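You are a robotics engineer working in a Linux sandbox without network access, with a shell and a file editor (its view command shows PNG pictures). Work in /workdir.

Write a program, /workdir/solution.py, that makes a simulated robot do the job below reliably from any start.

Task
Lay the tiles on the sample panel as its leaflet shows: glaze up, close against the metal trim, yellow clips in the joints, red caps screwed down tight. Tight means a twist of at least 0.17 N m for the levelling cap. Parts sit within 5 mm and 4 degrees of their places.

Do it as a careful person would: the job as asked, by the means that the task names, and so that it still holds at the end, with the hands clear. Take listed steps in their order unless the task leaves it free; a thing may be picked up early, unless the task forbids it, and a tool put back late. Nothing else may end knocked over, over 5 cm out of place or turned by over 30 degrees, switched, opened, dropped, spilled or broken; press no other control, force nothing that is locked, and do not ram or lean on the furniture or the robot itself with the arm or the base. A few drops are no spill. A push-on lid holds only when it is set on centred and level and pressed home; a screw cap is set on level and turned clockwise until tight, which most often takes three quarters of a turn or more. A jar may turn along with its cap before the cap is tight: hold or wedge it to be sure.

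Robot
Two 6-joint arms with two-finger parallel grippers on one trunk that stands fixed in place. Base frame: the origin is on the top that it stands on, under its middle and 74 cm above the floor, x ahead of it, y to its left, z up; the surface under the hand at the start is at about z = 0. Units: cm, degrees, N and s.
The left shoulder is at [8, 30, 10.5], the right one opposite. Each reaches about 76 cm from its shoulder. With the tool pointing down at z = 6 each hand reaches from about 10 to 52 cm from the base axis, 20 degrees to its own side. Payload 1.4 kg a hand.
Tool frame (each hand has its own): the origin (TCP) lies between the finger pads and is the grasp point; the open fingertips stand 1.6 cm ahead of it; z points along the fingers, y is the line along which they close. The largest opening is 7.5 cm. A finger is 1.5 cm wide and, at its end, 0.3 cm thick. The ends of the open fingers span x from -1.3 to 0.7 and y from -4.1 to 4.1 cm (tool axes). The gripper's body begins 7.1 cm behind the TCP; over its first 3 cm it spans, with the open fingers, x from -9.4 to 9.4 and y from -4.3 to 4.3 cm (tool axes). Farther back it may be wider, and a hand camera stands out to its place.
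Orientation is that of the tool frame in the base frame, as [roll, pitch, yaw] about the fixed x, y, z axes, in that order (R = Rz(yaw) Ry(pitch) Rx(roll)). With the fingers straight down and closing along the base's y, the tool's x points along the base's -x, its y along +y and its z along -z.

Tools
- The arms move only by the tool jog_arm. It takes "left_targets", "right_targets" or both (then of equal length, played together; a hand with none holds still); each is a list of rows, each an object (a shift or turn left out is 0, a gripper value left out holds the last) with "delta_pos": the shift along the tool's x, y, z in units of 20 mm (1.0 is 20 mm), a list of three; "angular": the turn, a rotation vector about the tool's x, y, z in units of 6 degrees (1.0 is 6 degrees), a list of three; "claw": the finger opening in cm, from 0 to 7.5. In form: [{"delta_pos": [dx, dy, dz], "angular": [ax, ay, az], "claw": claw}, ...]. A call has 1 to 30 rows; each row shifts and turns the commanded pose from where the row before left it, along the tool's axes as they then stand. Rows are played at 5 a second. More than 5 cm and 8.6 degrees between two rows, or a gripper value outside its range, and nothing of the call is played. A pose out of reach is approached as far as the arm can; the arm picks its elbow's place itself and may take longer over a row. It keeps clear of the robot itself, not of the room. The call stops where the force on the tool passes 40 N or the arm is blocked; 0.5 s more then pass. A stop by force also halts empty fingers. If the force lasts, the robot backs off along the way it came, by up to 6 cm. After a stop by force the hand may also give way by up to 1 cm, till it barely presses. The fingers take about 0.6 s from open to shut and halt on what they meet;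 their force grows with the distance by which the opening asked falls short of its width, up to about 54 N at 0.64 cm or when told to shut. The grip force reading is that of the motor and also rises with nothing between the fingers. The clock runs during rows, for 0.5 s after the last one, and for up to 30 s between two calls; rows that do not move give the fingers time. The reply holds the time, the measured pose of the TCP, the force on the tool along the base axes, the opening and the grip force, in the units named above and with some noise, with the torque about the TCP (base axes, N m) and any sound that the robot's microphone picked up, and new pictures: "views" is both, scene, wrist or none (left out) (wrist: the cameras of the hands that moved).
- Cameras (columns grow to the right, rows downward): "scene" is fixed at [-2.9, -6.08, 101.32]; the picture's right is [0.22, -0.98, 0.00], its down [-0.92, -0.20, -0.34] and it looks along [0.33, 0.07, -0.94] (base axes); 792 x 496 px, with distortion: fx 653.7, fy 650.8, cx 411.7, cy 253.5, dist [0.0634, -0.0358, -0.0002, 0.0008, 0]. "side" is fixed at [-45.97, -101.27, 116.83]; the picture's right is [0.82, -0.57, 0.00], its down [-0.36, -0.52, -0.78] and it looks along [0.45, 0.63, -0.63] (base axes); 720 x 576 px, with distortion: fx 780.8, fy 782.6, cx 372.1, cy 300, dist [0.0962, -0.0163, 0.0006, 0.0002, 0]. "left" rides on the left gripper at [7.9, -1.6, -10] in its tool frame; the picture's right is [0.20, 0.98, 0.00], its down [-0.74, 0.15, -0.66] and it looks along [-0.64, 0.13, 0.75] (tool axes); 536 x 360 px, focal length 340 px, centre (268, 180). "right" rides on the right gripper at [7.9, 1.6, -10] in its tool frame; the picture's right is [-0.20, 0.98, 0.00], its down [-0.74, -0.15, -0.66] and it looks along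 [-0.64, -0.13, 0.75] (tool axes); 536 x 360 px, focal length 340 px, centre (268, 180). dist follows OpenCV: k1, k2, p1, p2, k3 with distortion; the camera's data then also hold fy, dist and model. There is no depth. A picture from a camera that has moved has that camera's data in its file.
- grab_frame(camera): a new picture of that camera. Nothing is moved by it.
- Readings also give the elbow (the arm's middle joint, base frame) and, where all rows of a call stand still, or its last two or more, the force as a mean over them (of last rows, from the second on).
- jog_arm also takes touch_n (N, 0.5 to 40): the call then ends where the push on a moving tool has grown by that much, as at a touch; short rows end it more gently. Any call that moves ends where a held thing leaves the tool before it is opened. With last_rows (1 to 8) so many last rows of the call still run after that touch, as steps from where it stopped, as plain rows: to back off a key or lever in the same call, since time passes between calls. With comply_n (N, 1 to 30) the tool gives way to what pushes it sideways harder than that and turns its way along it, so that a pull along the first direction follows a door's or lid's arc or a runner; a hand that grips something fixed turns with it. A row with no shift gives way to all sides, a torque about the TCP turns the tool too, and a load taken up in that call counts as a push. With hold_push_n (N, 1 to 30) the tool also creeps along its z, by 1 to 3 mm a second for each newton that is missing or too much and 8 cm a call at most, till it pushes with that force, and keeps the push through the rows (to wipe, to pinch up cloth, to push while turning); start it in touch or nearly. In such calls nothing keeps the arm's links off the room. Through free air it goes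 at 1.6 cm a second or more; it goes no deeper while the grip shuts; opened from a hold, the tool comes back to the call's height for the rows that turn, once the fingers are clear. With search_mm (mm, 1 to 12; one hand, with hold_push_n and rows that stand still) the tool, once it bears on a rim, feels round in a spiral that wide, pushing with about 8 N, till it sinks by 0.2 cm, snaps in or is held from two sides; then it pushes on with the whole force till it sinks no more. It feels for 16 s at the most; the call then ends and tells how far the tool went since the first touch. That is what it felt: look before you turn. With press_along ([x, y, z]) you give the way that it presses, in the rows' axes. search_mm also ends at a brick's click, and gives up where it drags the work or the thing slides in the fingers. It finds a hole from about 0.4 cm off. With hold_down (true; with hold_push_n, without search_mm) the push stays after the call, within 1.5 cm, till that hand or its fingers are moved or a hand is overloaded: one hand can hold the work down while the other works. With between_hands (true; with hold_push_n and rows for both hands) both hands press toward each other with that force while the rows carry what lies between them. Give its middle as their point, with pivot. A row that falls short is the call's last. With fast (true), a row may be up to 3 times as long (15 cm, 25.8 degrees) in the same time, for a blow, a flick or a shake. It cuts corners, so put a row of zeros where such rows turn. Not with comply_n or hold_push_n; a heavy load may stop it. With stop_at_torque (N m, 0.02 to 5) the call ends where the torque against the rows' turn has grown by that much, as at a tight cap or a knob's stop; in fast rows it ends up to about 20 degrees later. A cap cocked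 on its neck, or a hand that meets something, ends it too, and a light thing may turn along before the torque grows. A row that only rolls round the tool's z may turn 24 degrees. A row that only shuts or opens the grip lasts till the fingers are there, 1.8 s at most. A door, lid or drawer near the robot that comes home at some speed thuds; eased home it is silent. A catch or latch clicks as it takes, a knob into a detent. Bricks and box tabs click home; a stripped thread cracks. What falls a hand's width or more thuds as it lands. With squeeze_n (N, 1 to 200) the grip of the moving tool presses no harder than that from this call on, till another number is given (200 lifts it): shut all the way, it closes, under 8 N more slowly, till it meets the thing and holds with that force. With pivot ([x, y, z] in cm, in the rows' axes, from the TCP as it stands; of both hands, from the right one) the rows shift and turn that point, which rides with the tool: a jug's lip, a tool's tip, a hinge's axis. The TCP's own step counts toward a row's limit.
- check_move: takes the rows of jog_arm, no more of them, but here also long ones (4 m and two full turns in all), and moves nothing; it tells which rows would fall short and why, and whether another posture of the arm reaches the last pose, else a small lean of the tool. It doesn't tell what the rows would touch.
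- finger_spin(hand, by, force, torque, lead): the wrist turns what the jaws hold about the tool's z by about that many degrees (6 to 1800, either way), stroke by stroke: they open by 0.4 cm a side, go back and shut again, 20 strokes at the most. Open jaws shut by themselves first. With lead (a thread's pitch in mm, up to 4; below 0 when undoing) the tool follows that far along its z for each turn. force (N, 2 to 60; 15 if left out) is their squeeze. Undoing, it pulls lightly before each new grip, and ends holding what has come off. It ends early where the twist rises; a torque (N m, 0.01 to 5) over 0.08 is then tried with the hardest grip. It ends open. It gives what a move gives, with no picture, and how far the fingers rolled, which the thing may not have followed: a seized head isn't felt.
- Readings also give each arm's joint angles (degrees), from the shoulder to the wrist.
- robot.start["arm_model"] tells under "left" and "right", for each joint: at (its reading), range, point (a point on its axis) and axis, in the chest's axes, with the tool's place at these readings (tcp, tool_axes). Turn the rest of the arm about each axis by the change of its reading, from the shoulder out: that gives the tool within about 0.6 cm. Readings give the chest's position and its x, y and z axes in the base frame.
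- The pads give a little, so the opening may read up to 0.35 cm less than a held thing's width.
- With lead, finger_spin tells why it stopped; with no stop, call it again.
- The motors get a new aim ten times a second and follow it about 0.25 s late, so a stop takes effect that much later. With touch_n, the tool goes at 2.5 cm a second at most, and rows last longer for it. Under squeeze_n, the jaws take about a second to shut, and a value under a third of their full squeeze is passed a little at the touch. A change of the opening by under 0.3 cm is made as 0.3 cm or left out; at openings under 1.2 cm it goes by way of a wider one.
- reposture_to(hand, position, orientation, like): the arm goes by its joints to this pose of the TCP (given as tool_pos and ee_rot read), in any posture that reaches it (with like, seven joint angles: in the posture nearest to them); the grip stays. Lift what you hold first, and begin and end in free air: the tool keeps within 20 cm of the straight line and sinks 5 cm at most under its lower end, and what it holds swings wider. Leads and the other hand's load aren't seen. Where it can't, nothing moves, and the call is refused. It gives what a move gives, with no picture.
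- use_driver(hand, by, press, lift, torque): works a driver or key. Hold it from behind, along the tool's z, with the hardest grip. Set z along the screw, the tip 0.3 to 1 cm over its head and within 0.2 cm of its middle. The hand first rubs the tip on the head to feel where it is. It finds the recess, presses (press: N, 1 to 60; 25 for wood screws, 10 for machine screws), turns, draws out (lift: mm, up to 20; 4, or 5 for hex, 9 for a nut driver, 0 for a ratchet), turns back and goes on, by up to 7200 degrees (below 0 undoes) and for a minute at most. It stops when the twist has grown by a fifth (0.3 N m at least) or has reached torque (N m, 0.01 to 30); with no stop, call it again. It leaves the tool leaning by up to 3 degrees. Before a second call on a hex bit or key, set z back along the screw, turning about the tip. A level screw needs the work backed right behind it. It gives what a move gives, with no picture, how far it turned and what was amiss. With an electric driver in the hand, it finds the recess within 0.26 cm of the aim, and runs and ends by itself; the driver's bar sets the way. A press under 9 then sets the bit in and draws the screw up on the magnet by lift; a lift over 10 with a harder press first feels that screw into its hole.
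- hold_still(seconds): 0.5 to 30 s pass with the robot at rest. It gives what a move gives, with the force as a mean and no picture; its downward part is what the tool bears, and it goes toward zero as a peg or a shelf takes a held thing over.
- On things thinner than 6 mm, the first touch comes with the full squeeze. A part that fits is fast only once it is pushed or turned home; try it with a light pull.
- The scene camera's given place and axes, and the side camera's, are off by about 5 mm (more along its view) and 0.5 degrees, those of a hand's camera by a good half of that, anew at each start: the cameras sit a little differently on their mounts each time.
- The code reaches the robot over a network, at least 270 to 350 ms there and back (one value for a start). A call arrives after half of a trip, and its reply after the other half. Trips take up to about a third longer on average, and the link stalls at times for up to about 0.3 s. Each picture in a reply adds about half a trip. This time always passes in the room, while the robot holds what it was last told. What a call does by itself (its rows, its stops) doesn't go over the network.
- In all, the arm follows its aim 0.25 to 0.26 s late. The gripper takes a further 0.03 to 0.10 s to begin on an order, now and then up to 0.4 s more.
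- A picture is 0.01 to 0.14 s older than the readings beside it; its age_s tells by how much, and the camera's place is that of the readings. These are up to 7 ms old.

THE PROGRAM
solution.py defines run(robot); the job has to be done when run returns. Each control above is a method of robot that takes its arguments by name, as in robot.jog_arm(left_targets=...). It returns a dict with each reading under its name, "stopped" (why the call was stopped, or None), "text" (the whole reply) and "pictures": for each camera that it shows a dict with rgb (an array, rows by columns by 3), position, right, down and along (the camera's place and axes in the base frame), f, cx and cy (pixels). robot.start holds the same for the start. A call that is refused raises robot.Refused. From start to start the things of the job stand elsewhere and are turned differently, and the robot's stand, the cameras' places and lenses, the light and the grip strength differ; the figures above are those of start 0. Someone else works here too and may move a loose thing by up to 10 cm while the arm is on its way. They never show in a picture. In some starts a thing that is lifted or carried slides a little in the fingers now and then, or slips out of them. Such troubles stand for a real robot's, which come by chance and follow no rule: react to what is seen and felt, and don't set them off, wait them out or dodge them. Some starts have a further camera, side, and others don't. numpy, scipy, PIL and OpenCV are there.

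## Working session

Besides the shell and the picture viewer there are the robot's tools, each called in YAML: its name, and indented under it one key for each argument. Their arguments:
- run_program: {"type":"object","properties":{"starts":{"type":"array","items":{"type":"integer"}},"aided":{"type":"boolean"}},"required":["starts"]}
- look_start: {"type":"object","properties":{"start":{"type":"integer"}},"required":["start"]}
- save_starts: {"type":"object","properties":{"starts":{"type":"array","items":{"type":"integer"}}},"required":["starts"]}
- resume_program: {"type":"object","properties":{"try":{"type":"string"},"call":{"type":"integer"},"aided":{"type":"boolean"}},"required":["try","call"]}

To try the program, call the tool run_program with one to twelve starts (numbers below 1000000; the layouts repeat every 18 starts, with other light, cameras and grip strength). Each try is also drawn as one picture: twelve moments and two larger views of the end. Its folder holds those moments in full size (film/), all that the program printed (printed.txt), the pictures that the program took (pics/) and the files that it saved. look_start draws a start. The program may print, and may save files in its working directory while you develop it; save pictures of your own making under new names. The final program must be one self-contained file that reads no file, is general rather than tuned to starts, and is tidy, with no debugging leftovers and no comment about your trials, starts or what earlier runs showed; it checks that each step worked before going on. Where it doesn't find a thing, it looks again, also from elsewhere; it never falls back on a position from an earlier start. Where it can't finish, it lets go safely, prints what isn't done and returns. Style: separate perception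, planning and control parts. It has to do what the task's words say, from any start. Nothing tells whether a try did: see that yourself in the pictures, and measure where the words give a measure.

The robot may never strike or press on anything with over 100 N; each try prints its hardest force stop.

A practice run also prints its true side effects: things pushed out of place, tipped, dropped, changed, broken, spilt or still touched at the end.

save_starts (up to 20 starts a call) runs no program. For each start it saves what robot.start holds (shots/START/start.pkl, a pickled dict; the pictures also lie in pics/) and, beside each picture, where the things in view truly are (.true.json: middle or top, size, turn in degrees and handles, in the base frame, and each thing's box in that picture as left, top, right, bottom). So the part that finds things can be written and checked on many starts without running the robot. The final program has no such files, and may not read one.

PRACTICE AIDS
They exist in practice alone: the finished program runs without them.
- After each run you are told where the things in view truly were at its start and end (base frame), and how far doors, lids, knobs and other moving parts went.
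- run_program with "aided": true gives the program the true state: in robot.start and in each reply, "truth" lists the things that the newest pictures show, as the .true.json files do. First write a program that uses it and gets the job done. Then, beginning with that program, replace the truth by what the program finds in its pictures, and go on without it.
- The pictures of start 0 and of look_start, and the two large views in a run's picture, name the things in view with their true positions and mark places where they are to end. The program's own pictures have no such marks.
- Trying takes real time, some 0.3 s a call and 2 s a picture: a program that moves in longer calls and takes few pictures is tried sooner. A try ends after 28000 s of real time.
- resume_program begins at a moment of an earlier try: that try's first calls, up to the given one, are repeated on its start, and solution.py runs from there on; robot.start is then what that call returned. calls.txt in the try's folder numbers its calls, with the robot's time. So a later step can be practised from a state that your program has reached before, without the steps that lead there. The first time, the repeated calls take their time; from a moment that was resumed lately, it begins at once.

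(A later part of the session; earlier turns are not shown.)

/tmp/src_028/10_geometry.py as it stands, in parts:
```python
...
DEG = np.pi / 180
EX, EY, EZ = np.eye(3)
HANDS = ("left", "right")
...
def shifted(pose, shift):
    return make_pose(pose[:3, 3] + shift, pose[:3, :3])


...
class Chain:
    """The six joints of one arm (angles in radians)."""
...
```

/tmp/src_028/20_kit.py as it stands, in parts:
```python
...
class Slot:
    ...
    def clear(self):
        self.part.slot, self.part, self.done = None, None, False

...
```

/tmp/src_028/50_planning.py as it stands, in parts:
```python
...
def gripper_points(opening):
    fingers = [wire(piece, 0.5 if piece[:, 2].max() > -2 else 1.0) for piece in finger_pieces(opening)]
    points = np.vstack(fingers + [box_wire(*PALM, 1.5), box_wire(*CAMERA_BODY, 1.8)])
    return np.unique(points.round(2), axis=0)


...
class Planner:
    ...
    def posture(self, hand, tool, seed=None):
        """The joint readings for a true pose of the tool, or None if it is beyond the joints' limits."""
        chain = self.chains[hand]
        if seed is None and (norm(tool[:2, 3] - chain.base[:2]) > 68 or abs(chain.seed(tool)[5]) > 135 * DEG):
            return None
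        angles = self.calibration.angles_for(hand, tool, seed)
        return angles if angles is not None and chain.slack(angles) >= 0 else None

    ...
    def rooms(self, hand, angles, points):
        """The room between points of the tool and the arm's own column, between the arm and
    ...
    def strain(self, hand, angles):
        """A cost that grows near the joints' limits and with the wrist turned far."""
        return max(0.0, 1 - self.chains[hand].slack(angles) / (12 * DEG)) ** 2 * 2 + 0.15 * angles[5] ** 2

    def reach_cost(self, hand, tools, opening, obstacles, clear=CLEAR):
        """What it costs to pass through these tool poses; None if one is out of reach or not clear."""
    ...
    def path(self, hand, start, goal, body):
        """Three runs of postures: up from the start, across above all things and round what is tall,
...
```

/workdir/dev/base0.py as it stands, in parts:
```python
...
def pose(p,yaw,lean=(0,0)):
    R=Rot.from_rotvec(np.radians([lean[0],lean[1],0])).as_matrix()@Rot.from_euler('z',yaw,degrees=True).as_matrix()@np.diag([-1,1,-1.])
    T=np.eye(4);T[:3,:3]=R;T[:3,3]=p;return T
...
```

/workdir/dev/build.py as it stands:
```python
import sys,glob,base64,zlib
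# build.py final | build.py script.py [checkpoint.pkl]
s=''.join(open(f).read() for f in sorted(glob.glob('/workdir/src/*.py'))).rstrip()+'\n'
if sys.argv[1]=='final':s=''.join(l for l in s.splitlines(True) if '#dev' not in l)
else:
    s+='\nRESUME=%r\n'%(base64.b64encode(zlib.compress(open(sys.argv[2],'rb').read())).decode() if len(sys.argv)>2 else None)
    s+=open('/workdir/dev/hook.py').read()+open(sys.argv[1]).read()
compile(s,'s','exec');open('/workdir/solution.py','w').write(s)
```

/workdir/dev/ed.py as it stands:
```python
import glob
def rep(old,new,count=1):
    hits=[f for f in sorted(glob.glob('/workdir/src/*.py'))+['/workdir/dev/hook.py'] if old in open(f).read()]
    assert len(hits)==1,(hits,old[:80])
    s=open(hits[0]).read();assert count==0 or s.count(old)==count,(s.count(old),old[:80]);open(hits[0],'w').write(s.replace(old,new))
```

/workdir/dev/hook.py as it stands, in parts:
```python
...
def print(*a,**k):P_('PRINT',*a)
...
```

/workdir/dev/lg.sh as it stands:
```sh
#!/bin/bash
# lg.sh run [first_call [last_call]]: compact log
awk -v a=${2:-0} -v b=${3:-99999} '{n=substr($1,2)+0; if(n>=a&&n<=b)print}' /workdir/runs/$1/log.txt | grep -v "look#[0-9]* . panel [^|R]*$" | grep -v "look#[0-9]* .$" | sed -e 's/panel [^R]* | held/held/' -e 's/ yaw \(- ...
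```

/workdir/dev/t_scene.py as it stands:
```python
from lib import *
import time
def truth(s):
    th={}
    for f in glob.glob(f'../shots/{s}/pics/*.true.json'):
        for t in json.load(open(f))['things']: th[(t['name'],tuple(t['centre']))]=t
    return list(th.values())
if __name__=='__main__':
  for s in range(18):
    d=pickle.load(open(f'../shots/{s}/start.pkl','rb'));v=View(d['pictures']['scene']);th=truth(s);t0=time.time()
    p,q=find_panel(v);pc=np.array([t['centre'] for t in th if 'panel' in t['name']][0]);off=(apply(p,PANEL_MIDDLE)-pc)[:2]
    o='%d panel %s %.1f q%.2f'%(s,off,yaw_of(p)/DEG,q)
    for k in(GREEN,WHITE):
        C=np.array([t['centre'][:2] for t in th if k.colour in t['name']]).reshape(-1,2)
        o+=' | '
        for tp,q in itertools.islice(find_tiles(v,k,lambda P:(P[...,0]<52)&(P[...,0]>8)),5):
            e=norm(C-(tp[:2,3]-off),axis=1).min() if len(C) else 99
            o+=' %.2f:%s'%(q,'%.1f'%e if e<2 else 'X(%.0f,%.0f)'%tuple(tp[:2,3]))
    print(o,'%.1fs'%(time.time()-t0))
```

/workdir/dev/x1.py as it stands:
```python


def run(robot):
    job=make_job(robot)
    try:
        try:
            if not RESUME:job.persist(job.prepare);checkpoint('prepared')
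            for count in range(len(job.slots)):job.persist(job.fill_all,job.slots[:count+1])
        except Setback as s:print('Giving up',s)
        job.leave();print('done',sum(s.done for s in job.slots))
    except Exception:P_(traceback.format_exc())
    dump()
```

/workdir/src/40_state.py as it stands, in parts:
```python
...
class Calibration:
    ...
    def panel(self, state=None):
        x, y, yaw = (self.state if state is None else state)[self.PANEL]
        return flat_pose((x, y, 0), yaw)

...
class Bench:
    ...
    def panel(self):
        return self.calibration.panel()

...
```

```bash
cd /workdir; for s in 35 50 52; do W=170 dev/lg.sh 028_start$s 60 76; python dev/tl.py 028_start$s 64 73; done; cat dev/tl.py; sed -n 95,194p src/10_geometry.py
```

```text
[60 128] look#15 r | held 57/57 d [-0.06 0.01 -0.02 0.19 0.43 0.15] est-true [-0.3 -0.05 -0.14] true [-1.4 -42.8 3.5] yaw -90 tilt 1
[62 133] look#16 r held 55/57 d [0.02 -0.02 -0. 0.02 -0.14 0.04] est-true [0.01 -0.13 0.15] true [-4. -24.5 4.8] yaw -90 tilt 2
[64 135] look#17 r held 59/59 d [0.01 -0. 0. 0.09 0.04 -0.02] est-true [-0.02 -0.12 0.13] true [-3.7 -24.2 5.7] -90
[65 138] advance short -0.40 lag [0.03 -0.04 0.44 0.32 -0.58 -0.29] F [-3.0, -3.0, -1.8]
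[70 145] PRINT Setback: a pose is out of the right arm's reach.
[70 145] relax lag [-0.57 0.47 0.02 0.7 1.23 0.2] F [-2.3, -3.2, -1.8] load at [-3.14 -22.52 3.76]
[73 148] look#18 r held 53/58 d [-0.07 0.01 0.01 -0.3 1.11 -0.06] est-true [-0.07 0.56 0.24] true [-1.9 -22.1 6.2] yaw -90 tilt 6
[76 157] relax lag [0.85 0.31 -0.63 0.59 -1.25 -0.53] F [-0.5, 0.3, -1.4] load at [-1.39 -42.49 1.67]
65 r 6 [ -3.7 -24.    4. ] yaw -90.0 tilt 1  tool [43.16  1.76  6.19] [-178.    12.7  -89.6] lag [ 0.03 -0.04  0.44] F [-3.0, -3.0, -1.8]
66 r 3 [ -3.6 -23.4   4.4] yaw -90.0 tilt 0  tool [43.16  2.34  6.69] [-177.3   13.3  -89.4] lag [ 0.02 -0.13 -0.15] F [-1.3, -0.5, -2.8]
67 r 3 [ -3.6 -23.    4.1] yaw -90.0 tilt 0  tool [43.21  2.76  6.4 ] [-177.4   13.4  -89.4] lag [-0.04 -0.12 -0.  ] F [-0.9, -0.3, -2.0]
68 r 3 [ -3.6 -22.7   4.2] yaw -90.0 tilt 0  tool [43.23  3.14  6.44] [-177.4   13.4  -89.5] lag [-0.08 -0.08  0.01] F [-2.2, -2.6, -3.0]
69 r 3 [ -3.6 -22.6   4.2] yaw -90.0 tilt 1  tool [43.26  3.29  6.54] [-177.3   13.1  -89.6] lag [-0.12  0.19 -0.04] F [-1.9, -1.5, -2.3]
70 r 3 [ -3.1 -22.6   4.1] yaw -90.0 tilt 2  tool [43.69  3.44  6.47] [-176.3   12.4  -89.7] lag [-0.57  0.47  0.02] F [-2.3, -3.2, -1.8]
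71 r 2 [ -2.8 -22.6   4.1] yaw -90.0 tilt 2  tool [44.05  3.41  6.54] [-175.6   12.5  -89.7] lag [-0.36  0.03 -0.07] F [1.8, 2.1, 1.7]
72 r 6 [ -1.9 -22.1   6.2] yaw -90.0 tilt 6  tool [45.15  3.96  8.79] [-171.7   14.7  -88.9] lag [0. 0. 0.] F [-1.5, -1.5, -0.9]
[61 127] look#15 r panel 21/29 REJ corr [0. 0. 0. 0. 0. 0.] | held 65/65 d [0.07 0.02 -0.06 0.25 0. -0.1] est-true [-0.25 0.05 -0.1] true [-1.3 -42.8 3.5] yaw -90 tilt 1
[63 131] look#16 r held 61/61 d [0.02 -0.01 0.02 -0.68 -0.35 -0.05] est-true [-0.05 0.05 -0.05] true [-4.1 -24.5 5.] yaw -90 tilt 2
[65 134] look#17 r held 61/61 d [0.02 -0.01 -0. 0.44 0.19 -0.04] est-true [0. 0.04 0.01] true [-3.9 -24.4 5.2] yaw -90 tilt 1
[66 136] advance short -0.15 lag [0.16 0.1 0.47 0.96 -0.42 -0.15] F [0.1, 1.5, -1.7]
[71 143] PRINT Setback: a pose is out of the right arm's reach.
[71 143] relax lag [0.04 0.35 -0.06 0.26 -0.28 -0.11] F [-1.1, -1.4, -1.9] load at [-3.73 -22.49 3.84]
[74 146] look#18 r held 61/62 d [-0.15 0.02 -0.02 -0.97 -0.03 0.25] est-true [0. 0.13 0.13] true [-3.9 -22.6 5.9] yaw -90 tilt 1
64 r 4 [ -3.8 -24.3   5.2] yaw -90.0 tilt 1 {'foot_top_z': [4.5, 5.8]} tool [43.24  2.62  6.89] [178.7  16.8 -89.8] lag [0.05 0.05 0.4 ] F [3.4, 2.9, -0.9]
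66 r 4 [ -3.8 -24.3   4.2] yaw -90.0 tilt 1  tool [43.28  2.68  5.91] [178.9  17.1 -90.1] lag [0.16 0.1  0.47] F [0.1, 1.5, -1.7]
67 r 3 [ -3.6 -23.9   4.7] yaw -90.0 tilt 0  tool [43.41  3.05  6.33] [179.4  17.9 -89.9] lag [ 0.03  0.09 -0.05] F [-3.1, -2.1, -2.0]
68 r 3 [ -3.5 -23.6   4.4] yaw -90.0 tilt 0  tool [43.53  3.39  5.97] [179.4  18.  -90. ] lag [-0.09  0.17 -0.01] F [-0.4, -0.1, -1.4]
69 r 3 [ -3.5 -23.2   4.4] yaw -90.0 tilt 1  tool [43.46  3.83  6.03] [179.5  18.2 -89.9] lag [-0.03  0.15 -0.07] F [-0.4, -1.2, -1.9]
70 r 3 [ -3.6 -22.6   4.4] yaw -90.0 tilt 0  tool [43.4   4.32  5.96] [179.4  18.1 -89.9] lag [ 0.03  0.08 -0.05] F [-3.1, -2.6, -2.0]
71 r 3 [ -3.6 -22.6   4.3] yaw -90.0 tilt 0  tool [43.38  4.47  5.98] [179.   17.8 -90.1] lag [ 0.04  0.35 -0.06] F [-1.1, -1.4, -1.9]
72 r 1 [ -3.7 -22.6   3.9] yaw -90.0 tilt 0  tool [43.29  4.36  5.55] [178.7  17.4 -90.3] lag [0.09 0.11 0.43] F [-2.5, -3.0, -2.2]
73 r 6 [ -3.8 -22.6   6. ] yaw -90.0 tilt 1  tool [43.2   4.36  7.71] [179.9  18.4 -90.2] lag [0. 0. 0.] F [1.6, 2.2, -1.1]
[60 131] look#14 r | held 59/61 d [0.29 0.01 -0.07 0.95 0.89 0.32] est-true [-0.01 1.05 -0.22] true [-1.1 -42.8 2.2] -90
[62 134] look#15 r | held 53/60 d [0.58 -0.01 -0.05 0.04 0.93 0.45] est-true [-0.03 0.46 -0.15] true [-1.4 -42.9 3.4] yaw -90 tilt 1
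[64 139] look#16 r held 52/59 d [0.16 -0. -0.04 -0.22 -0.62 -0.16] est-true [0.06 0.22 -0.01] true [-4.3 -24.9 5.4] yaw -89 tilt 2
[66 143] advance short -0.39 lag [0.07 0.06 0.52 0.34 -0.79 -0.07] F [1.9, 1.6, 0.3]
[71 150] PRINT Setback: a pose is out of the right arm's reach.
[71 150] relax lag [-1.36 -0.21 0.1 -0.58 2.89 0.65] F [-9.1, -10.6, 0.5] load at [-2.64 -21.86 3.78]
[74 154] look#17 r held 48/60 d [0.17 -0.03 -0.09 0.41 0.22 0.55] est-true [-0.03 0.68 0.26] true [-3.03 -22.7 5.7] yaw -90 tilt 5
65 r 5 [ -4.  -24.4   4.5] yaw -90.0 tilt 1  tool [42.56  2.18  6.3 ] [-179.4   12.4  -89. ] lag [ 0.02 -0.03  0.17] F [0.5, 0.6, -2.3]
66 r 2 [ -4.1 -24.5   4. ] yaw -90.0 tilt 1  tool [42.51  2.09  5.77] [-179.7   12.1  -89.1] lag [0.07 0.06 0.52] F [1.9, 1.6, 0.3]
67 r 3 [ -3.9 -24.1   4.6] yaw -90.0 tilt 1  tool [42.61  2.51  6.36] [-179.1   12.7  -89. ] lag [-0.04  0.06  0.01] F [-2.1, -1.6, -1.5]
68 r 3 [ -3.9 -23.7   4.1] yaw -90.0 tilt 1  tool [42.6   2.97  5.99] [-179.2   12.7  -89. ] lag [-0.04  0.02  0.13] F [2.5, 1.8, -0.4]
69 r 3 [ -4.  -23.2   4.2] yaw -90.0 tilt 1  tool [42.56  3.42  6.04] [-179.3   12.7  -89. ] lag [-0.01 -0.01  0.12] F [-2.4, -1.6, -2.1]
70 r 3 [ -4.  -22.9   4.2] yaw -90.0 tilt 1  tool [42.59  3.8   6.05] [-179.3   12.8  -89. ] lag [-0.05  0.03  0.12] F [-0.1, -1.4, -2.0]
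71 r 3 [ -2.93 -22.7    4.1 ] yaw -90.0 tilt 3  tool [43.89  4.46  6.09] [-176.   13.  -89.] lag [-1.36 -0.21  0.1 ] F [-9.1, -10.6, 0.5]
72 r 3 [ -3.03 -22.8    4.1 ] yaw -90.0 tilt 3  tool [44.05  4.42  6.06] [-175.7   12.9  -89. ] lag [-0.16  0.04  0.03] F [-2.9, -2.6, -2.2]
73 r 5 [ -3.03 -22.7    5.7 ] yaw -90.0 tilt 5  tool [44.12  4.22  7.79] [-174.3   14.1  -88.9] lag [0. 0. 0.] F [2.5, 3.3, 0.4]
# tl.py run a b : true pose of the tile nearest to the active tool, in the panel frame, per call, with lag
import pickle,sys,numpy as np
exec(open('/workdir/dev/lib.py').read())
tr=pickle.load(open('/workdir/runs/%s/trace.pkl'%sys.argv[1],'rb'))
a,b=int(sys.argv[2]),int(sys.argv[3]);word=sys.argv[4] if len(sys.argv)>4 else 'brick';pan=None
for i,(n,ctl,k,r,cm) in enumerate(tr):
    th=r.get('truth')
    if not th:continue
    if isinstance(th,dict):th=th.get('things',[])
    pn=[t for t in th if 'panel' in t['name']]
    if pn:pan=flat_pose((*pn[0]['centre'][:2],0),(pn[0]['yaw']+90)*DEG)@make_pose((8.6,15.3,0))
    if not a<=n<=b or ctl!='jog_arm':continue
    h='left' if 'left_targets' in k else 'right';tp=np.array(r[h+'_tool_pos'])
    t=min((t for t in th if word in t['name']),key=lambda t:norm(t['centre']-tp))
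    nxt=tr[i+1][4][h];ro=np.array(r[h+'_ee_rot'])
    print(n,h[0],len(k[h+'_targets']),apply(inv(pan),t['centre']),'yaw',t['yaw'],'tilt',t['tilt'],{q:v for q,v in t.items() if q not in('name','centre','yaw','tilt','size','box','top','handles')} if n==a else '','tool',tp,ro,'lag',nxt[:3,3]-tp,'F',r[h+'_ft_force'])
    return make_pose(point - turn @ point, turn)


def spread(shift, turn):
    """The covariance of a pose from its deviations along and about the three axes."""
    return np.diag(np.r_[np.broadcast_to(shift, 3), np.broadcast_to(turn, 3)] ** 2)


def box(low, high):
    return np.array(list(itertools.product(*zip(low, high))), float)


def ring(radius, height, count=40):
    angles = np.linspace(0, 2 * np.pi, count, endpoint=False)
    return np.c_[radius * np.cos(angles), radius * np.sin(angles), np.full(count, height)]


def along(first, second, count):
    """Points spread along a segment, and its direction at each."""
    first, second = np.array(first, float), np.array(second, float)
    share = (np.arange(count)[:, None] + 0.5) / count
    return first + share * (second - first), np.tile(unit(second - first), (count, 1))


class Chain:
    """The six joints of one arm (angles in radians)."""

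    MARGINS = np.array([(6, -6), (6, -6), (28, -8), (3, -3), (12, -12), (4, -4)])

    def __init__(self, start, hand):
        model = start["arm_model"][hand]
        chest = make_pose(start["chest position"], squared_up(np.array(start["chest axes"]).T))
        self.used = [i for i, axis in enumerate(model["axis"]) if norm(axis) > 0.5]
        self.rest = np.array(model["at"])[self.used] * DEG
        self.low, self.high = ((np.array(model["range"])[self.used] + self.MARGINS) * DEG).T
        self.points = apply(chest, np.array(model["point"])[self.used])
        self.axes = unit(np.array(model["axis"])[self.used]) @ chest[:3, :3].T
        self.tool = chest @ make_pose(model["tcp"], squared_up(np.array(model["tool_axes"]).T))
        self.base = self.points[0]

    def forward(self, angles):
        """The tool's pose, and a point on each joint's axis with that axis."""
        turn, shift = np.eye(3), np.zeros(3)
        points, axes = np.empty((6, 3)), np.empty((6, 3))
        for i in range(6):
            points[i], axes[i] = turn @ self.points[i] + shift, turn @ self.axes[i]
            turn = turn @ rotation(self.axes[i] * (angles[i] - self.rest[i]))
            shift = points[i] - turn @ self.points[i]
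        return make_pose(shift, turn) @ self.tool, points, axes

    @staticmethod
    def jacobian(pose, points, axes):
        arm = pose[:3, 3] - points
        sweep = axes[:, [1, 2, 0]] * arm[:, [2, 0, 1]] - axes[:, [2, 0, 1]] * arm[:, [1, 2, 0]]
        return np.hstack([sweep, axes]).T

    def seed(self, pose):
        reach, rest = pose[:2, 3] - self.base[:2], self.tool[:2, 3] - self.base[:2]
        swing = np.arctan2(reach[1], reach[0]) - np.arctan2(rest[1], rest[0])
        roll = yaw_of(pose @ inv(self.tool)) - swing
        angles = self.rest.copy()
        angles[0] += swing * self.axes[0, 2]
        angles[5] += ((roll + np.pi) % (2 * np.pi) - np.pi) * self.axes[5, 2]
        return angles

    def inverse(self, pose, seed=None):
        """Joint angles for a pose with the elbow up, limits aside; None if it is too far."""
        angles = self.seed(pose) if seed is None else np.array(seed)
        weight = np.array([1, 1, 1, 20, 20, 20.0])
        for _ in range(14):
            now, points, axes = self.forward(angles)
            error = step_between(now, pose) * weight
            if norm(error) < 2e-3:
                return angles
            jacobian = self.jacobian(now, points, axes) * weight[:, None]
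            change = np.linalg.solve(jacobian.T @ jacobian + 0.3 * np.eye(6), jacobian.T @ error)
            angles = angles + change * min(1, 0.45 / np.abs(change).max())
            angles[2] = max(angles[2], self.low[2] - 8 * DEG)
        return None

    def nearest(self, pose, seed):
        """Joint angles within the limits that reach a pose's place, and its turn as far as they can."""
        angles, weight = np.clip(seed, self.low, self.high), np.array([1, 1, 1, 2, 2, 2.0])
        for _ in range(12):
            now, points, axes = self.forward(angles)
            error = step_between(now, pose) * weight
            jacobian = self.jacobian(now, points, axes) * weight[:, None]
            for _ in range(2):
                change = np.linalg.solve(jacobian.T @ jacobian + 0.2 * np.eye(6), jacobian.T @ error)
                jacobian[:, (angles <= self.low) & (change < 0) | (angles >= self.high) & (change > 0)] = 0
            angles = np.clip(angles + change * min(1, 0.3 / max(np.abs(change).max(), 1e-9)), self.low, self.high)
            if np.abs(change).max() < 1e-4:
                break
        return angles

    def slack(self, angles):
        """How far the joint nearest to its limit is from it."""
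        return np.minimum(angles - self.low, self.high - angles).min()
```

```bash
cd /workdir; python - <<'E'
import pickle,numpy as np
np.set_printoptions(precision=1,suppress=True,linewidth=200)
for s,a,b in((35,65,72),(50,68,73),(52,68,73)):
    tr=pickle.load(open('runs/028_start%d/trace.pkl'%s,'rb'))
    for n,c,k,r,cm in tr:
        if a<=n<=b and c=='jog_arm':print(s,n,r['right_joint angles'],r['stopped'],[l for l in r['text'].split('\n') if ':' not in l[:28] or 'reach' in l][:2])
import glob
st=pickle.load(open(glob.glob('runs/028_start35/ck_*.pkl')[0],'rb'))['start'];print(st['arm_model']['right']['range'])
E
python - <<'E'
exec(open('/workdir/dev/lib.py').read())
import collections
# least slack per joint over all calls of run 028, when laying T1R
for f in sorted(glob.glob('/workdir/runs/028_*')):
    st=pickle.load(open(glob.glob(f+'/ck_*.pkl')[0],'rb'))['start'];ch={h:Chain(st,h) for h in HANDS}
    tr=pickle.load(open(f+'/trace.pkl','rb'));o=[]
    for n,c,k,r,cm in tr:
        if c!='jog_arm':continue
        h='left' if 'left_targets' in k else 'right';q=np.array(r[h+'_joint angles'])[ch[h].used]*DEG;s=np.minimum(q-ch[h].low,ch[h].high-q)/DEG
        if s.min()<0:o.append('%d%s j%d %.0f'%(n,h[0],s.argmin(),s.min()))
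    print(f[-7:],len(o),' | '.join(o[:14]))
E
```

```text
35 65 [41.5, 51.3, 0.0, 44.1, 74.7, 81.8, -47.9] None ["right joints allow a turn about the tool's z of: [170.0, -70.0]"]
35 66 [42.0, 51.6, 0.0, 42.5, 75.0, 81.9, -47.5] None ["right joints allow a turn about the tool's z of: [170.0, -70.0]"]
35 67 [42.3, 52.8, 0.0, 40.9, 75.3, 81.9, -47.2] None ["right joints allow a turn about the tool's z of: [170.0, -70.0]"]
35 68 [42.6, 54.3, 0.0, 38.2, 76.6, 81.9, -46.8] None ["right joints allow a turn about the tool's z of: [30.0, -70.0]"]
35 69 [42.8, 55.4, 0.0, 35.8, 77.9, 82.2, -46.5] None ["right joints allow a turn about the tool's z of: [20.0, -70.0]"]
35 70 [43.0, 57.1, 0.0, 32.9, 78.9, 83.5, -46.2] None ["right joints allow a turn about the tool's z of: [10.0, -70.0]"]
35 71 [42.8, 57.1, 0.0, 32.8, 78.4, 83.9, -46.3] None ["right joints allow a turn about the tool's z of: [20.0, -70.0]"]
35 72 [42.8, 56.6, 0.0, 28.9, 78.4, 84.8, -46.5] None ["right joints allow a turn about the tool's z of: [10.0, -70.0]"]
50 68 [40.7, 54.3, 0.0, 39.1, 75.1, 76.1, -48.0] None ["right joints allow a turn about the tool's z of: [40.0, -70.0]"]
50 69 [41.1, 55.1, 0.0, 37.6, 75.5, 76.1, -47.7] None ["right joints allow a turn about the tool's z of: [30.0, -70.0]"]
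50 70 [41.6, 56.8, 0.0, 34.5, 76.9, 76.1, -47.2] None ["right joints allow a turn about the tool's z of: [20.0, -70.0]"]
50 71 [41.7, 58.7, 0.0, 30.8, 79.2, 76.2, -47.0] None ["right joints allow a turn about the tool's z of: [10.0, -70.0]"]
50 72 [41.7, 58.2, 0.0, 32.7, 78.2, 76.3, -46.9] None ["right joints allow a turn about the tool's z of: [10.0, -70.0]"]
50 73 [41.8, 57.0, 0.0, 30.2, 80.3, 76.4, -46.5] None ["right joints allow a turn about the tool's z of: [10.0, -70.0]"]
52 68 [42.8, 54.8, 0.0, 38.0, 78.0, 81.1, -47.5] None ["right joints allow a turn about the tool's z of: [40.0, -70.0]"]
52 69 [43.2, 56.4, 0.0, 34.9, 79.5, 81.1, -47.0] None ["right joints allow a turn about the tool's z of: [20.0, -70.0]"]
52 70 [43.4, 58.0, 0.0, 31.8, 80.9, 81.1, -46.8] None ["right joints allow a turn about the tool's z of: [10.0, -70.0]"]
52 71 [43.6, 60.3, 0.0, 27.6, 80.3, 83.2, -46.2] None ["right joints allow a turn about the tool's z of: [10.0, -70.0]"]
52 72 [43.6, 60.4, 0.0, 27.4, 80.2, 83.6, -46.2] None ["right joints allow a turn about the tool's z of: [10.0, -70.0]"]
52 73 [43.4, 57.5, 0.0, 29.3, 79.5, 83.5, -46.3] None ["right joints allow a turn about the tool's z of: [10.0, -70.0]"]
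[[-148.0, 173.0], [-88.0, 118.0], [0.0, 0.0], [2.0, 175.0], [-88.0, 88.0], [2.0, 178.0], [-118.0, 118.0]]
start35 1 72r j2 -1
start36 0 
start38 0 
start40 0 
start41 0 
start42 0 
start43 0 
start47 4 610r j3 -0 | 611r j3 -0 | 612r j3 -0 | 613r j3 -1
start48 0 
start49 0 
start50 2 190l j2 -2 | 194l j2 -1
start52 3 71r j2 -2 | 72r j2 -3 | 73r j2 -1
```

```bash
cd /workdir; python - <<'E'
import sys;sys.path.insert(0,'/workdir/dev')
from ed import rep
rep('''    def reach_cost(self, hand, tools, opening, obstacles, clear=CLEAR):
        """What it costs to pass through these tool poses; None if one is out of reach or not clear."""
        angles, cost = None, 0.0
        for tool in tools:
            angles = self.posture(hand, tool, angles)
            if angles is None or self.rooms(hand, angles, gripper_points(round(opening, 1))).min() < 0:
                return None
            cost = max(cost, self.strain(hand, angles))
''','''    def reach_cost(self, hand, tools, opening, obstacles, clear=CLEAR, lead=None):
        """What it costs to pass through these tool poses; None if one is out of reach or not clear.
        To press on something, the command has to lead the last pose."""
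        angles, cost = None, 0.0
        for tool in tools:
            angles = self.posture(hand, tool, angles)
            if angles is None or self.rooms(hand, angles, gripper_points(round(opening, 1))).min() < 0:
                return None
            cost = max(cost, self.strain(hand, angles))
        if lead is not None and self.posture(hand, shifted(tools[-1], lead), angles) is None:
            return None
''')
rep('''        ways = {"tile": ((0, 0.4, 0.25), (0, -self.TILE_ASIDE, 0.25), (0, -self.TILE_ASIDE, 2.0)),
                "clip": ((0, 0, 0), (0, 0, 2.0)), "cap": ((0, 0, 0), (0, 0, 3.7))}[shape]
''','''        ways = {"tile": ((0, -self.TILE_ASIDE, 2.0), (0, -self.TILE_ASIDE, 0.25), (0, 0.4, 0.25)),
                "clip": ((0, 0, 2.0), (0, 0, 0)), "cap": ((0, 0, 3.7), (0, 0, 0))}[shape]
        lead = 1.1 * self.bench.panel[:3, 1] if shape == "tile" else None
''')
rep("cost = self.reach_cost(hand, tools, width + 0.7, obstacles, clear)","cost = self.reach_cost(hand, tools, width + 0.7, obstacles, clear, lead)")
rep("cost = self.reach_cost(hand, tools, 0.0, obstacles, 0.05)","cost = self.reach_cost(hand, tools, 0.0, obstacles, 0.05, 1.6 * direction)")
E
cat dev/t_plan.py; cat dev/hist.py; python dev/hist.py 028_start49 | cut -c1-200
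```

```text
from lib import *
from t_scene import truth
import time,sys
def world(s):
    d=pickle.load(open(f'../shots/{s}/start.pkl','rb'));th=truth(s)
    cal=Calibration(d);b=Bench(cal);pc=np.array([t['centre'] for t in th if 'panel' in t['name']][0])
    P=flat_pose((pc[0]+8.7,pc[1]+15.3,0));cal.place_panel(P);b.board=P
    for k,sg in((GREEN,1),(WHITE,-1)):
        for x in(7.5,-.7,-8.9):b.parts.append(Part(k,flat_pose((pc[0]+x,pc[1]+27.5*sg,1.75)),True))
    for t in th:
        k=CLIP if 'clip' in t['name'] else CAP if 'cap' in t['name'] else None
        if k is None:continue
        R=rotation((t['yaw']+90)*DEG*EZ)
        R=R@rotation(100*DEG*EX) if t['tilt']>60 else rotation(-t['tilt']*DEG*EY)@R
        b.parts.append(Part(k,make_pose(t['centre']-R[:,2]*(2 if k is CLIP else 1.5),R),True))
    return d,cal,b,Planner(b)
if __name__=='__main__':
  for s in map(int,sys.argv[1:]):
    d,cal,b,pl=world(s);slots=leaflet();o=str(s);t0=time.time()
    for i,sl in enumerate(slots):
        part,hand,grip,pose=pl.choose([x for x in slots[i:] if x.kind is sl.kind])
        if hand: o+=' %s%s%d%s'%(sl.kind.name[:2],hand[0].upper(),round(np.arcsin(-grip.pose[2,0]*-1)/DEG),'n' if grip.width==1 else '')
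        else: o+=' %s**(%.0f,%.0f)'%(sl.kind.name[:2],*part.pose[:2,3])
        part.pose=b.panel@sl.pose;part.slot=sl
    print(o,'%.0fs'%(time.time()-t0))
  print(pl.chains['left'].forward(pl.parked('left'))[:2])
# hist.py run : true places of laid parts (panel frame) whenever they change
import pickle,sys,numpy as np
tr=pickle.load(open('/workdir/runs/%s/trace.pkl'%sys.argv[1],'rb'))
a=int(sys.argv[2]) if len(sys.argv)>2 else 0;b=int(sys.argv[3]) if len(sys.argv)>3 else 99999
NOM={}
for r in range(3):
    for c in range(2):NOM['T%d%s'%(r+1,'LR'[c])]=(-2.6-5.3*r,-7.6-15.3*c,3.9)
for r in range(2):
    for c in range(2):
        y=(-4.6,-10.6,-19.9,-25.9)[2*c+r];NOM['c%d%s'%(r+1,'LR'[c])]=(-5.25-5.3*r,y,5.1)
last={};pan=None
for n,ctl,k,r,cm in tr:
    th=r.get('truth')
    if not th:continue
    if isinstance(th,dict):th=th.get('things',[])
    pn=[t for t in th if 'panel' in t['name']];o=[]
    if pn:
        p=(*pn[0]['centre'][:2],pn[0]['yaw'])
        if p!=pan:o.append('PANEL %.1f %.1f %d'%p)
        pan=p
    if pan is None:continue
    w=np.radians(pan[2]+90);R=np.array([[np.cos(w),-np.sin(w)],[np.sin(w),np.cos(w)]])
    for t in th:
        kind='T' if 'brick' in t['name'] else 'c' if 'clip' in t['name'] else None
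        if not kind:continue
        l=np.r_[(np.array(t['centre'][:2])-pan[:2])@R-(8.6,15.3),t['centre'][2]]
        for nm,q in NOM.items():
            if nm[0]==kind and np.linalg.norm(l-q)<(2 if kind=="T" else 2.9):
                v='%.1f %.1f %d'%(*(l-q)[:2]+0.001,(t['yaw']-pan[2]+90)%180-90)+(' tilt%d'%t['tilt'] if t['tilt'] else '')
                if last.get(nm)!=v:o.append(nm+'('+v.replace('-0.0','0').replace('0.0','0')+')')
                last[nm]=v
    if o and a<=n<=b:print(n,' '.join(o))
print('END',' '.join(k+'('+v.replace('-0.0','0').replace('0.0','0')+')' for k,v in sorted(last.items())))
1 PANEL 38.5 19.5 -90
29 T1L(-1.2 -1.2 0 tilt1)
30 T1L(-1.2 -1.1 0 tilt1)
31 T1L(-1.2 -0.8 0 tilt1)
32 T1L(-1.1 -0.3 0 tilt1)
33 T1L(-1.1 0 0 tilt1)
34 T1L(-1.1 0 0 tilt2)
36 T1L(-1.1 0 -1 tilt1)
37 T1L(-1.1 0 0 tilt1)
40 T1L(-1.1 0 0)
45 T1L(-0.1 0 0)
46 T1L(0.1 0 0)
64 T1R(-1.1 -1.3 0 tilt1)
65 T1R(-1.2 -1.1 0 tilt2)
66 T1R(-1.2 -0.5 0 tilt2)
67 T1R(-1.2 0 0 tilt1)
68 T1R(-1.2 0.3 0 tilt2)
70 T1R(-1.2 0.3 -1 tilt3)
71 T1R(-1.1 0.1 -1 tilt2)
72 T1R(-1.0 0.2 0 tilt2)
73 T1R(-1.1 0.2 0 tilt2)
75 T1R(-1.1 0.1 0)
80 T1R(-0.1 0.2 0)
81 T1R(0.1 0.2 0)
106 c1L(-2.5 0.3 0 tilt1)
107 c1L(-2.5 0 0 tilt8)
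108 c1L(-2.4 0 0 tilt8)
109 c1L(-2.5 -0.4 0 tilt9)
110 c1L(-2.5 -0.1 0)
115 c1L(0.1 -0.1 0)
131 c1R(-2.3 0.2 0)
133 c1R(-2.3 -0.1 0 tilt8)
135 c1R(-2.4 -0.4 0 tilt8)
136 c1R(-2.4 -0.1 0)
141 c1R(0.1 -0.1 0)
144 c1R(0.1 0 0)
164 T2L(-1.2 -1.2 0 tilt1)
165 T2L(-1.2 -0.7 0 tilt1)
166 T2L(-1.2 -0.4 0 tilt1)
167 T2L(-1.2 0 0 tilt1)
168 T2L(-1.2 0 -1 tilt1)
169 T2L(-1.2 0 0 tilt1)
171 T2L(-1.2 0 0)
172 T2L(-1.0 0 0)
179 T2L(-0.4 0 0)
180 T2L(0 0 0)
197 T2R(-1.1 -1.2 0 tilt1)
198 T2R(-1.3 -1.0 0 tilt1)
199 T2R(-1.3 -0.7 -1 tilt1)
200 T2R(-1.2 -0.2 0 tilt1)
201 T2R(-1.2 0 0 tilt1)
202 T2R(-1.2 0.3 -1 tilt1)
203 c1L(0.1 0 0)
204 T2R(-1.2 0.1 0 tilt1)
205 T2R(-1.0 0 0 tilt1)
206 T2R(-1.1 0 0)
207 T2R(-1.1 0 0 tilt1)
208 T2R(-1.1 0 0)
213 T2R(-0.3 0.1 0)
214 T2R(-0.1 0.2 0)
219 T2R(0.1 0.2 -1)
235 c2L(-2.4 0.2 0 tilt1)
236 c2L(-2.4 -0.1 0 tilt8)
238 c2L(-2.4 -0.4 0 tilt9)
239 c2L(-2.5 -0.1 0)
244 T2L(0.1 0 0) c2L(0.1 -0.1 0)
245 T2L(0.2 0 1) c1L(0.2 0 0) c2L(0.3 -0.1 0)
246 c1L(0.2 0 1)
259 c2R(-2.4 0.1 0 tilt1)
261 T2R(0.1 0.2 0) c2R(-2.4 -0.1 0 tilt7)
263 c2R(-2.4 -0.4 0 tilt8)
264 c2R(-2.4 -0.1 0)
269 c2R(0.2 -0.1 0)
270 T2R(0.2 0.2 1) c2R(0.3 -0.1 0) c1R(0.2 0 1)
271 c1R(0.2 0 0)
286 T3L(-1.1 -1.5 0)
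287 T3L(-1.2 -1.5 0)
288 T3L(-1.2 -1.1 0)
289 T3L(-1.2 -0.6 0 tilt1)
290 T3L(-1.2 -0.3 0)
291 T3L(-1.1 0 0)
293 T3L(-1.2 -0.2 0)
294 T3L(-1.2 0 0 tilt1)
296 T3L(-1.0 0 0 tilt1)
297 T3L(-1.0 -0.1 0 tilt1)
298 T3L(-1.0 0 0) T2L(0.2 -0.1 1) c1L(0.2 -0.1 0) c2L(0.3 -0.1 1)
303 T3L(-0.8 0 0)
304 T3L(-0.7 0 0)
305 T3L(-0.5 0 0)
306 T3L(-0.2 0 0)
307 T3L(-0.1 0 0)
308 T3L(0 0 0)
322 T2L(0.2 0 1)
327 T3R(-0.8 -1.4 0 tilt1)
328 T3R(-0.9 -1.2 0 tilt1)
329 T3R(-0.9 -0.6 0 tilt1)
330 T3R(-0.9 -0.1 0 tilt1)
331 T3R(-0.9 0.2 0 tilt1)
332 T3R(-0.8 0.3 0 tilt1)
333 T3R(-0.9 0.3 0 tilt2)
334 T3R(-1.0 0.2 0 tilt2)
335 T3R(-1.3 -0.1 0 tilt1)
336 T3R(-1.1 0.2 0 tilt1)
337 T3R(-1.1 0.1 0 tilt1)
340 T3R(-1.1 0.1 0)
345 T3R(-0.7 0.1 1)
346 T3R(-0.4 0.1 1)
347 T3R(-0.3 0.1 1)
348 T3R(-0.2 0.1 1)
353 T3R(0.1 0.1 0)
382 c1L(0.1 0 1 tilt1)
383 c1L(0.1 0 1)
384 c1L(0.2 0 1)
388 T2L(0.2 -0.1 2) c1L(0.1 0 1)
389 c1L(0.2 0 -3 tilt1)
390 c1L(0.1 0 -2)
393 c1L(0.2 0 -2 tilt1)
394 c1L(0.1 0 -3 tilt1)
395 c1L(0.1 0 -2)
398 T2L(0.1 -0.1 2) c1L(0.2 0 -1 tilt1)
399 c1L(0.1 0 -3 tilt1)
400 c1L(0.1 0 -2)
403 c1L(0.1 0 -3)
406 c1L(0.1 0 -2)
407 c1L(0.1 0 -3)
408 T2L(0.1 0 2) c1L(0.1 0 -2)
411 T2L(0.1 -0.1 2) c1L(0.1 0 -1 tilt1) c2L(0.2 -0.1 1)
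412 T1L(0 0 0) c1L(0.1 0 -3)
415 T1L(0.1 0 0) c1L(0.2 0 -2 tilt1)
416 T2L(0 0 1) c1L(0.1 0 -3) c2L(0.1 0 0)
417 T2L(0 0 0)
418 T1L(0 0 0) c2L(0 0 0)
419 T1L(0.1 -0.1 0)
420 c1L(0.1 0 -4)
424 T2L(0 -0.1 1) T1L(0 -0.1 1) c1L(0 -0.1 -3) c2L(0.1 0 0)
425 c1L(0 -0.1 -2)
426 T2L(-0.1 -0.1 1) T1L(0 0 1) c1L(0 0 -2)
442 c1R(0.1 0 0 tilt2)
444 c1R(0.2 0 0)
448 T3R(0.1 0.1 1) T2R(0 0.2 2) c2R(0.2 -0.1 1) c1R(0.1 0 0 tilt1)
449 T2L(0 -0.1 1) T2R(0.1 0.2 2) c1R(0.2 0 -3 tilt1)
450 c1R(0.1 0 -2)
452 T2R(0 0.2 2) c1R(0.2 0 -1 tilt1)
453 c1R(0.1 0 -3 tilt1)
454 c1R(0.1 0 -3)
457 c1R(0.2 0 -1 tilt1)
458 c1R(0.1 0 -3 tilt1)
459 T1R(0 0.2 0) c1R(0 0 -2)
461 T1R(0.1 0.2 0) c1R(0.2 0 0 tilt1)
462 c1R(0.1 0 -3 tilt1)
463 c1R(0.1 0 -2)
465 c1R(0.2 0 1 tilt1)
466 c1R(0.1 0 -3 tilt1)
467 c1R(0.1 0 -2)
470 PANEL 38.6 19.5 -90 T3L(-0.1 0 0) T3R(0 0.1 1) T2L(-0.1 -0.1 1) T2R(-0.1 0.2 2) T1L(-0.1 0 1) T1R(0 0.2 0) c2R(0.1 -0.1 1) c1L(-0.1 0 -2) c2L(0 0 0) c1R(0.1 0 -3)
471 c1R(0 0 -3)
474 c1R(0.1 0 -2)
475 c1R(0.1 0 -3)
478 T2L(-0.1 0 1)
479 T2R(-0.1 0.2 1) T1R(0 0.1 0) c1R(0.1 0 -4)
480 T2R(-0.1 0.3 1) c2R(0.1 0 1)
481 T2R(-0.1 0.2 2) c2R(0.1 -0.1 1) c1R(0.1 0 -3)
498 T1L(0 0 0) c1L(0 0 -3) c2L(0 0 1 tilt1)
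500 c2L(0 0 1)
506 c2L(0.1 0 1 tilt1)
507 T1R(0 0.2 0) c2L(0 0 -3 tilt1)
508 c2L(0 0 -3)
511 T3L(-0.2 0 -1) c2L(0 0 -1 tilt1)
512 c2L(0 0 -3 tilt1)
513 c2L(0 0 -3)
515 c2L(-0.1 0 -3)
516 T3L(-0.1 0 -1) c2L(0 0 -3)
520 c2R(0.1 0 1)
524 c2L(0 0 -2)
525 c2L(0 0 -3)
529 c2L(0 0 -2)
530 c2L(0 0 -3)
531 c2L(0 0 -2)
534 T3L(-0.2 0 0) c2L(0 0 -3)
535 T3L(-0.2 0 -1)
537 T3L(-0.1 0 -1)
538 T1L(0 -0.1 0)
539 T3L(-0.1 0 0) c2R(0.1 -0.1 1) c2L(0 0 -4)
540 T2L(-0.1 -0.1 1)
542 T1R(0 0.1 0)
544 T3L(-0.2 -0.1 1) T2L(-0.1 -0.1 2) T1L(-0.1 0 1) c1L(0 0 -2) c2L(0 -0.1 -3)
561 c2R(0.1 0 1)
562 T2R(0 0.2 3) T1R(0 0.2 0) c2R(0.1 0.1 0)
563 c2R(0.1 0.1 0 tilt1)
564 c2R(0.1 0.1 0)
570 c2R(0.2 0.1 0)
571 c2R(0.2 0 -3) c2L(0 -0.1 -2)
572 c2R(0.1 0 -3)
576 c2R(0.2 0 -2 tilt1)
577 T3R(0 0.1 0) T2L(-0.1 0 2) c2R(0.1 0 -3) c2L(0 0 -2)
580 T3R(-0.1 0.1 0) c2R(0.1 0 -2)
581 c2R(0.1 0 -3)
585 c2R(0.1 0 -2)
586 c2R(0.2 0 -3)
587 c2R(0.1 0 -3)
589 c2R(0.1 0 -2)
590 c2R(0.2 0 -3)
591 c2R(0.1 0 -3)
594 c2R(0.2 0 -1 tilt1)
595 T2R(0 0.2 2) T1R(0 0.1 0) c2R(0.1 0 -3)
596 T1R(0 0.2 0)
599 T2R(0 0.2 3) c2R(0.1 0 -2)
600 c1R(0.1 0 -2)
601 T2R(0 0.2 2) T1R(0 0.1 0) c2R(0.1 0 -3) c1R(0.1 0 -3)
603 T3R(-0.1 0.2 0)
606 c2R(0.1 0 -4)
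607 T1L(0 0 1)
609 c1R(0.1 0 -2)
610 c1R(0.1 -0.1 -2)
612 T3R(-0.1 0.2 -1) T2R(0 0.1 2)
613 T3R(-0.2 0 1) T2R(-0.2 0.2 4) T1R(-0.1 0.3 1) c2R(0.1 -0.1 -2) c1R(-0.1 0 -1)
END T1L(0 0 1) T1R(-0.1 0.3 1) T2L(-0.1 0 2) T2R(-0.2 0.2 4) T3L(-0.2 -0.1 1) T3R(-0.2 0 1) c1L(0 0 -2) c1R(-0.1 0 -1) c2L(0 0 -2) c2R(0.1 -0.1 -2)
```

```bash
cd /workdir; python - <<'E'
import sys;sys.path.insert(0,'/workdir/dev')
from ed import rep
rep('''    The hand bears down lightly, which keeps the clip's foot in its lane. The tiles give way a little
    under a tight cap, so it then bears down more, and towards the far trim."""

    STEP, BACK, PRESS, LEAD = 3 * DEG, 5 * DEG, 0.3, 0.7
''','''    The hand bears down lightly, which keeps the clip's foot in its lane, and towards the far trim, so that
    the stem does not open the joint. The tiles give way under a tight cap, so it then bears harder."""

    STEP, BACK, PRESS, LEAD = 3 * DEG, 4.5 * DEG, 0.35, 0.55
''')
rep('''        self.arm, self.place, self.start_level, self.lean, self.to_trim = arm, place, level, lean, to_trim
''','''        self.arm, self.place, self.start_level, self.lean = arm, place + 0.1 * to_trim, level, lean
        self.bearing = to_trim - EZ
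''')
rep("yield shifted(self.tool(), -self.PRESS * holding * EZ)","yield shifted(self.tool(), self.PRESS * holding * self.bearing)")
rep("twists, lead = [0.0], self.LEAD * (self.to_trim - EZ)","twists, lead = [0.0], self.LEAD * self.bearing")
E
for s in 35 36 38 40 41 43 47 48 49 50 52; do echo $s $(grep "checkpoint white tile of row 3" runs/028_start$s/log.txt | cut -d' ' -f1) $(python dev/hist.py 028_start$s | tail -1); done; ls runs/028_start49/; python dev/build.py dev/x1.py runs/028_start49/$(ls runs/028_start49 | grep ck_3[56] | head -1)
```

```text
35 [414 END T1L(-0.1 0 1) T1R(0 0.2 1) T2L(0 -0.1 2) T2R(0 0.1 3) T3L(-0.1 -0.1 1) T3R(-0.1 -0.2 1) c1L(0 0 -2) c1R(0 0 -1) c2L(0.2 -0.1 -2) c2R(0.1 -0.1 -2)
36 [352 END T1L(0 0 0) T1R(-0.1 0.2 1) T2L(0.1 0 2) T2R(-0.1 0.1 3) T3L(0 0 0) T3R(-0.1 0 1) c1L(0 0 -2) c1R(-0.1 0 -1) c2L(0.1 0 -3) c2R(-0.1 -0.1 -2)
38 [368 END T1L(0 0 0) T1R(0 0 0) T2L(0.1 -0.1 2) T2R(0.1 0.1 2) T3L(0 0 1) T3R(0 0.1 0) c1L(0 0 -2) c1R(0.1 0 -2) c2L(0.1 0 -3) c2R(0.1 0 -3)
40 [350 END T1L(0 0 0) T1R(0 -0.1 0) T2L(0.1 -0.1 2) T2R(0 0.1 2) T3L(0 0 1) T3R(-0.1 -0.1 -1) c1L(0 0 -2) c1R(0.1 0 -2) c2L(0.1 0 -2) c2R(0.1 -0.1 -3)
41 [354 END T1L(-0.1 0 1) T1R(0 0.1 0) T2L(0 -0.1 2) T2R(0.1 0.1 2) T3L(0 0 1) T3R(-0.2 0.2 -1) c1L(0 0 -2) c1R(0 0 -2) c2L(0.1 0 -3) c2R(0.1 0 -3)
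43 [403 END T1L(0 0 1) T1R(0 0.1 0) T2L(0 0 2) T2R(0 0.1 3) T3L(0 0 1) T3R(-0.1 0.1 0) c1L(-0.1 0 -2) c1R(-0.1 0 -2) c2L(0.1 0 -3) c2R(0.2 0 -2)
47 [340 END T1L(0 0 0) T1R(0 0.2 0) T2L(0.1 0 2) T2R(0 0.2 2) T3L(-0.1 0 1) T3R(0 0 0) c1L(0 0 -2) c1R(0 0 -2) c2L(0.2 0 -3) c2R(0.1 0 -3)
48 [378 END T1L(0 0 0) T1R(-0.1 0.2 1) T2L(-0.1 0 1) T2R(-0.1 0.2 3) T3L(-0.2 0 0) T3R(-0.1 0.1 1) c1L(0 0 -2) c1R(-0.1 0 -2) c2L(0 0 -3) c2R(0 0 -3)
49 [358 END T1L(0 0 1) T1R(-0.1 0.3 1) T2L(-0.1 0 2) T2R(-0.2 0.2 4) T3L(-0.2 -0.1 1) T3R(-0.2 0 1) c1L(0 0 -2) c1R(-0.1 0 -1) c2L(0 0 -2) c2R(0.1 -0.1 -2)
50 [445 END T1L(-0.1 -0.1 1) T1R(-0.1 0.2 1) T2L(0 -0.1 2) T2R(-0.1 0.1 3) T3L(-0.1 -0.1 1) T3R(-0.1 0.1 1) c1L(-0.1 -0.1 -2) c1R(-0.1 0 -1) c2L(0 -0.1 -3) c2R(0.1 -0.1 -3)
52 [389 END T1L(0 -0.1 0) T1R(0 0 0) T2L(0 -0.1 2) T2R(0.1 0.1 1) T3L(0 -0.1 1) T3R(0.1 0 0) c1L(0 -0.1 -3) c1R(0 -0.1 -2) c2L(0.1 -0.1 -3) c2R(0.1 -0.1 -3)
calls.txt
ck_016.pkl
ck_052.pkl
ck_090.pkl
ck_120.pkl
ck_146.pkl
ck_185.pkl
ck_224.pkl
ck_249.pkl
ck_273.pkl
ck_313.pkl
ck_358.pkl
ck_428.pkl
ck_485.pkl
ck_548.pkl
ck_617.pkl
film
film.png
log.txt
pics
printed.txt
shots.pkl
solution.py
trace.pkl
```

resume_program:
  try: "028_start49"
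  call: 358
  aided: true

```text
start 49: the program ran to its end; ended at 1346 s after 268 calls; force stops 0; side effects: none; picture: runs/029_start49/film.png
truly, at the start (base frame, cm): tile sample panel middle [38.5, 19.5, 2.7], turned -90.0 degrees; green brick tile middle [46.0, 47.0, 2.2], turned -90.0 degrees; white brick tile middle [46.0, -8.0, 2.2], turned -90.0 degrees; white brick tile middle [37.8, -8.0, 2.2], turned -90.0 degrees; green brick tile middle [37.8, 47.0, 2.2], turned -90.0 degrees; green brick tile middle [29.6, 47.0, 2.2], turned -90.0 degrees; white brick tile middle [29.6, -8.0, 2.2], turned -90.0 degrees; levelling clip middle [21.7, 47.8, 2.9], turned 6.0 degrees; levelling clip middle [23.0, 42.1, 2.9], turned 43.0 degrees; levelling clip middle [23.0, 36.0, 2.9], turned 176.0 degrees; levelling clip middle [25.3, 25.8, 2.9], turned -18.0 degrees; levelling cap middle [23.0, 17.6, 2.4], turned 151.0 degrees; levelling cap middle [20.0, 9.0, 2.4], turned 171.0 degrees; levelling cap middle [13.9, 4.9, 1.5], turned 118.0 degrees; levelling cap middle [8.0, -6.6, 1.5], turned 152.0 degrees; wax tin middle [23.0, 83.5, 1.0], turned -90.0 degrees
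truly, at the end (base frame, cm): tile sample panel middle [38.7, 19.5, 2.7], turned -90.0 degrees; green brick tile middle [34.0, 27.2, 3.9], turned 91.0 degrees; white brick tile middle [34.0, 12.0, 3.9], turned -89.0 degrees; white brick tile middle [39.4, 27.2, 3.9], turned 92.0 degrees; green brick tile middle [39.3, 12.1, 3.9], turned 93.0 degrees; green brick tile middle [44.7, 27.2, 3.9], turned 90.0 degrees; white brick tile middle [44.5, 12.2, 3.9], turned -89.0 degrees; levelling clip middle [36.7, 8.9, 5.1], turned -92.0 degrees; levelling clip middle [42.0, 30.2, 5.1], turned -92.0 degrees; levelling clip middle [36.9, 24.2, 5.1], turned 87.0 degrees; levelling clip middle [41.8, 14.9, 5.1], turned -90.0 degrees; levelling cap middle [42.0, 30.2, 5.8], turned 163.0 degrees; levelling cap middle [36.9, 24.2, 5.8], turned 177.0 degrees; levelling cap middle [41.8, 14.9, 5.8], turned 78.0 degrees; levelling cap middle [36.7, 8.9, 5.8], turned 29.0 degrees; wax tin middle [23.0, 83.5, 1.0], turned -90.0 degrees
[626 1346] PRINT done 14
```

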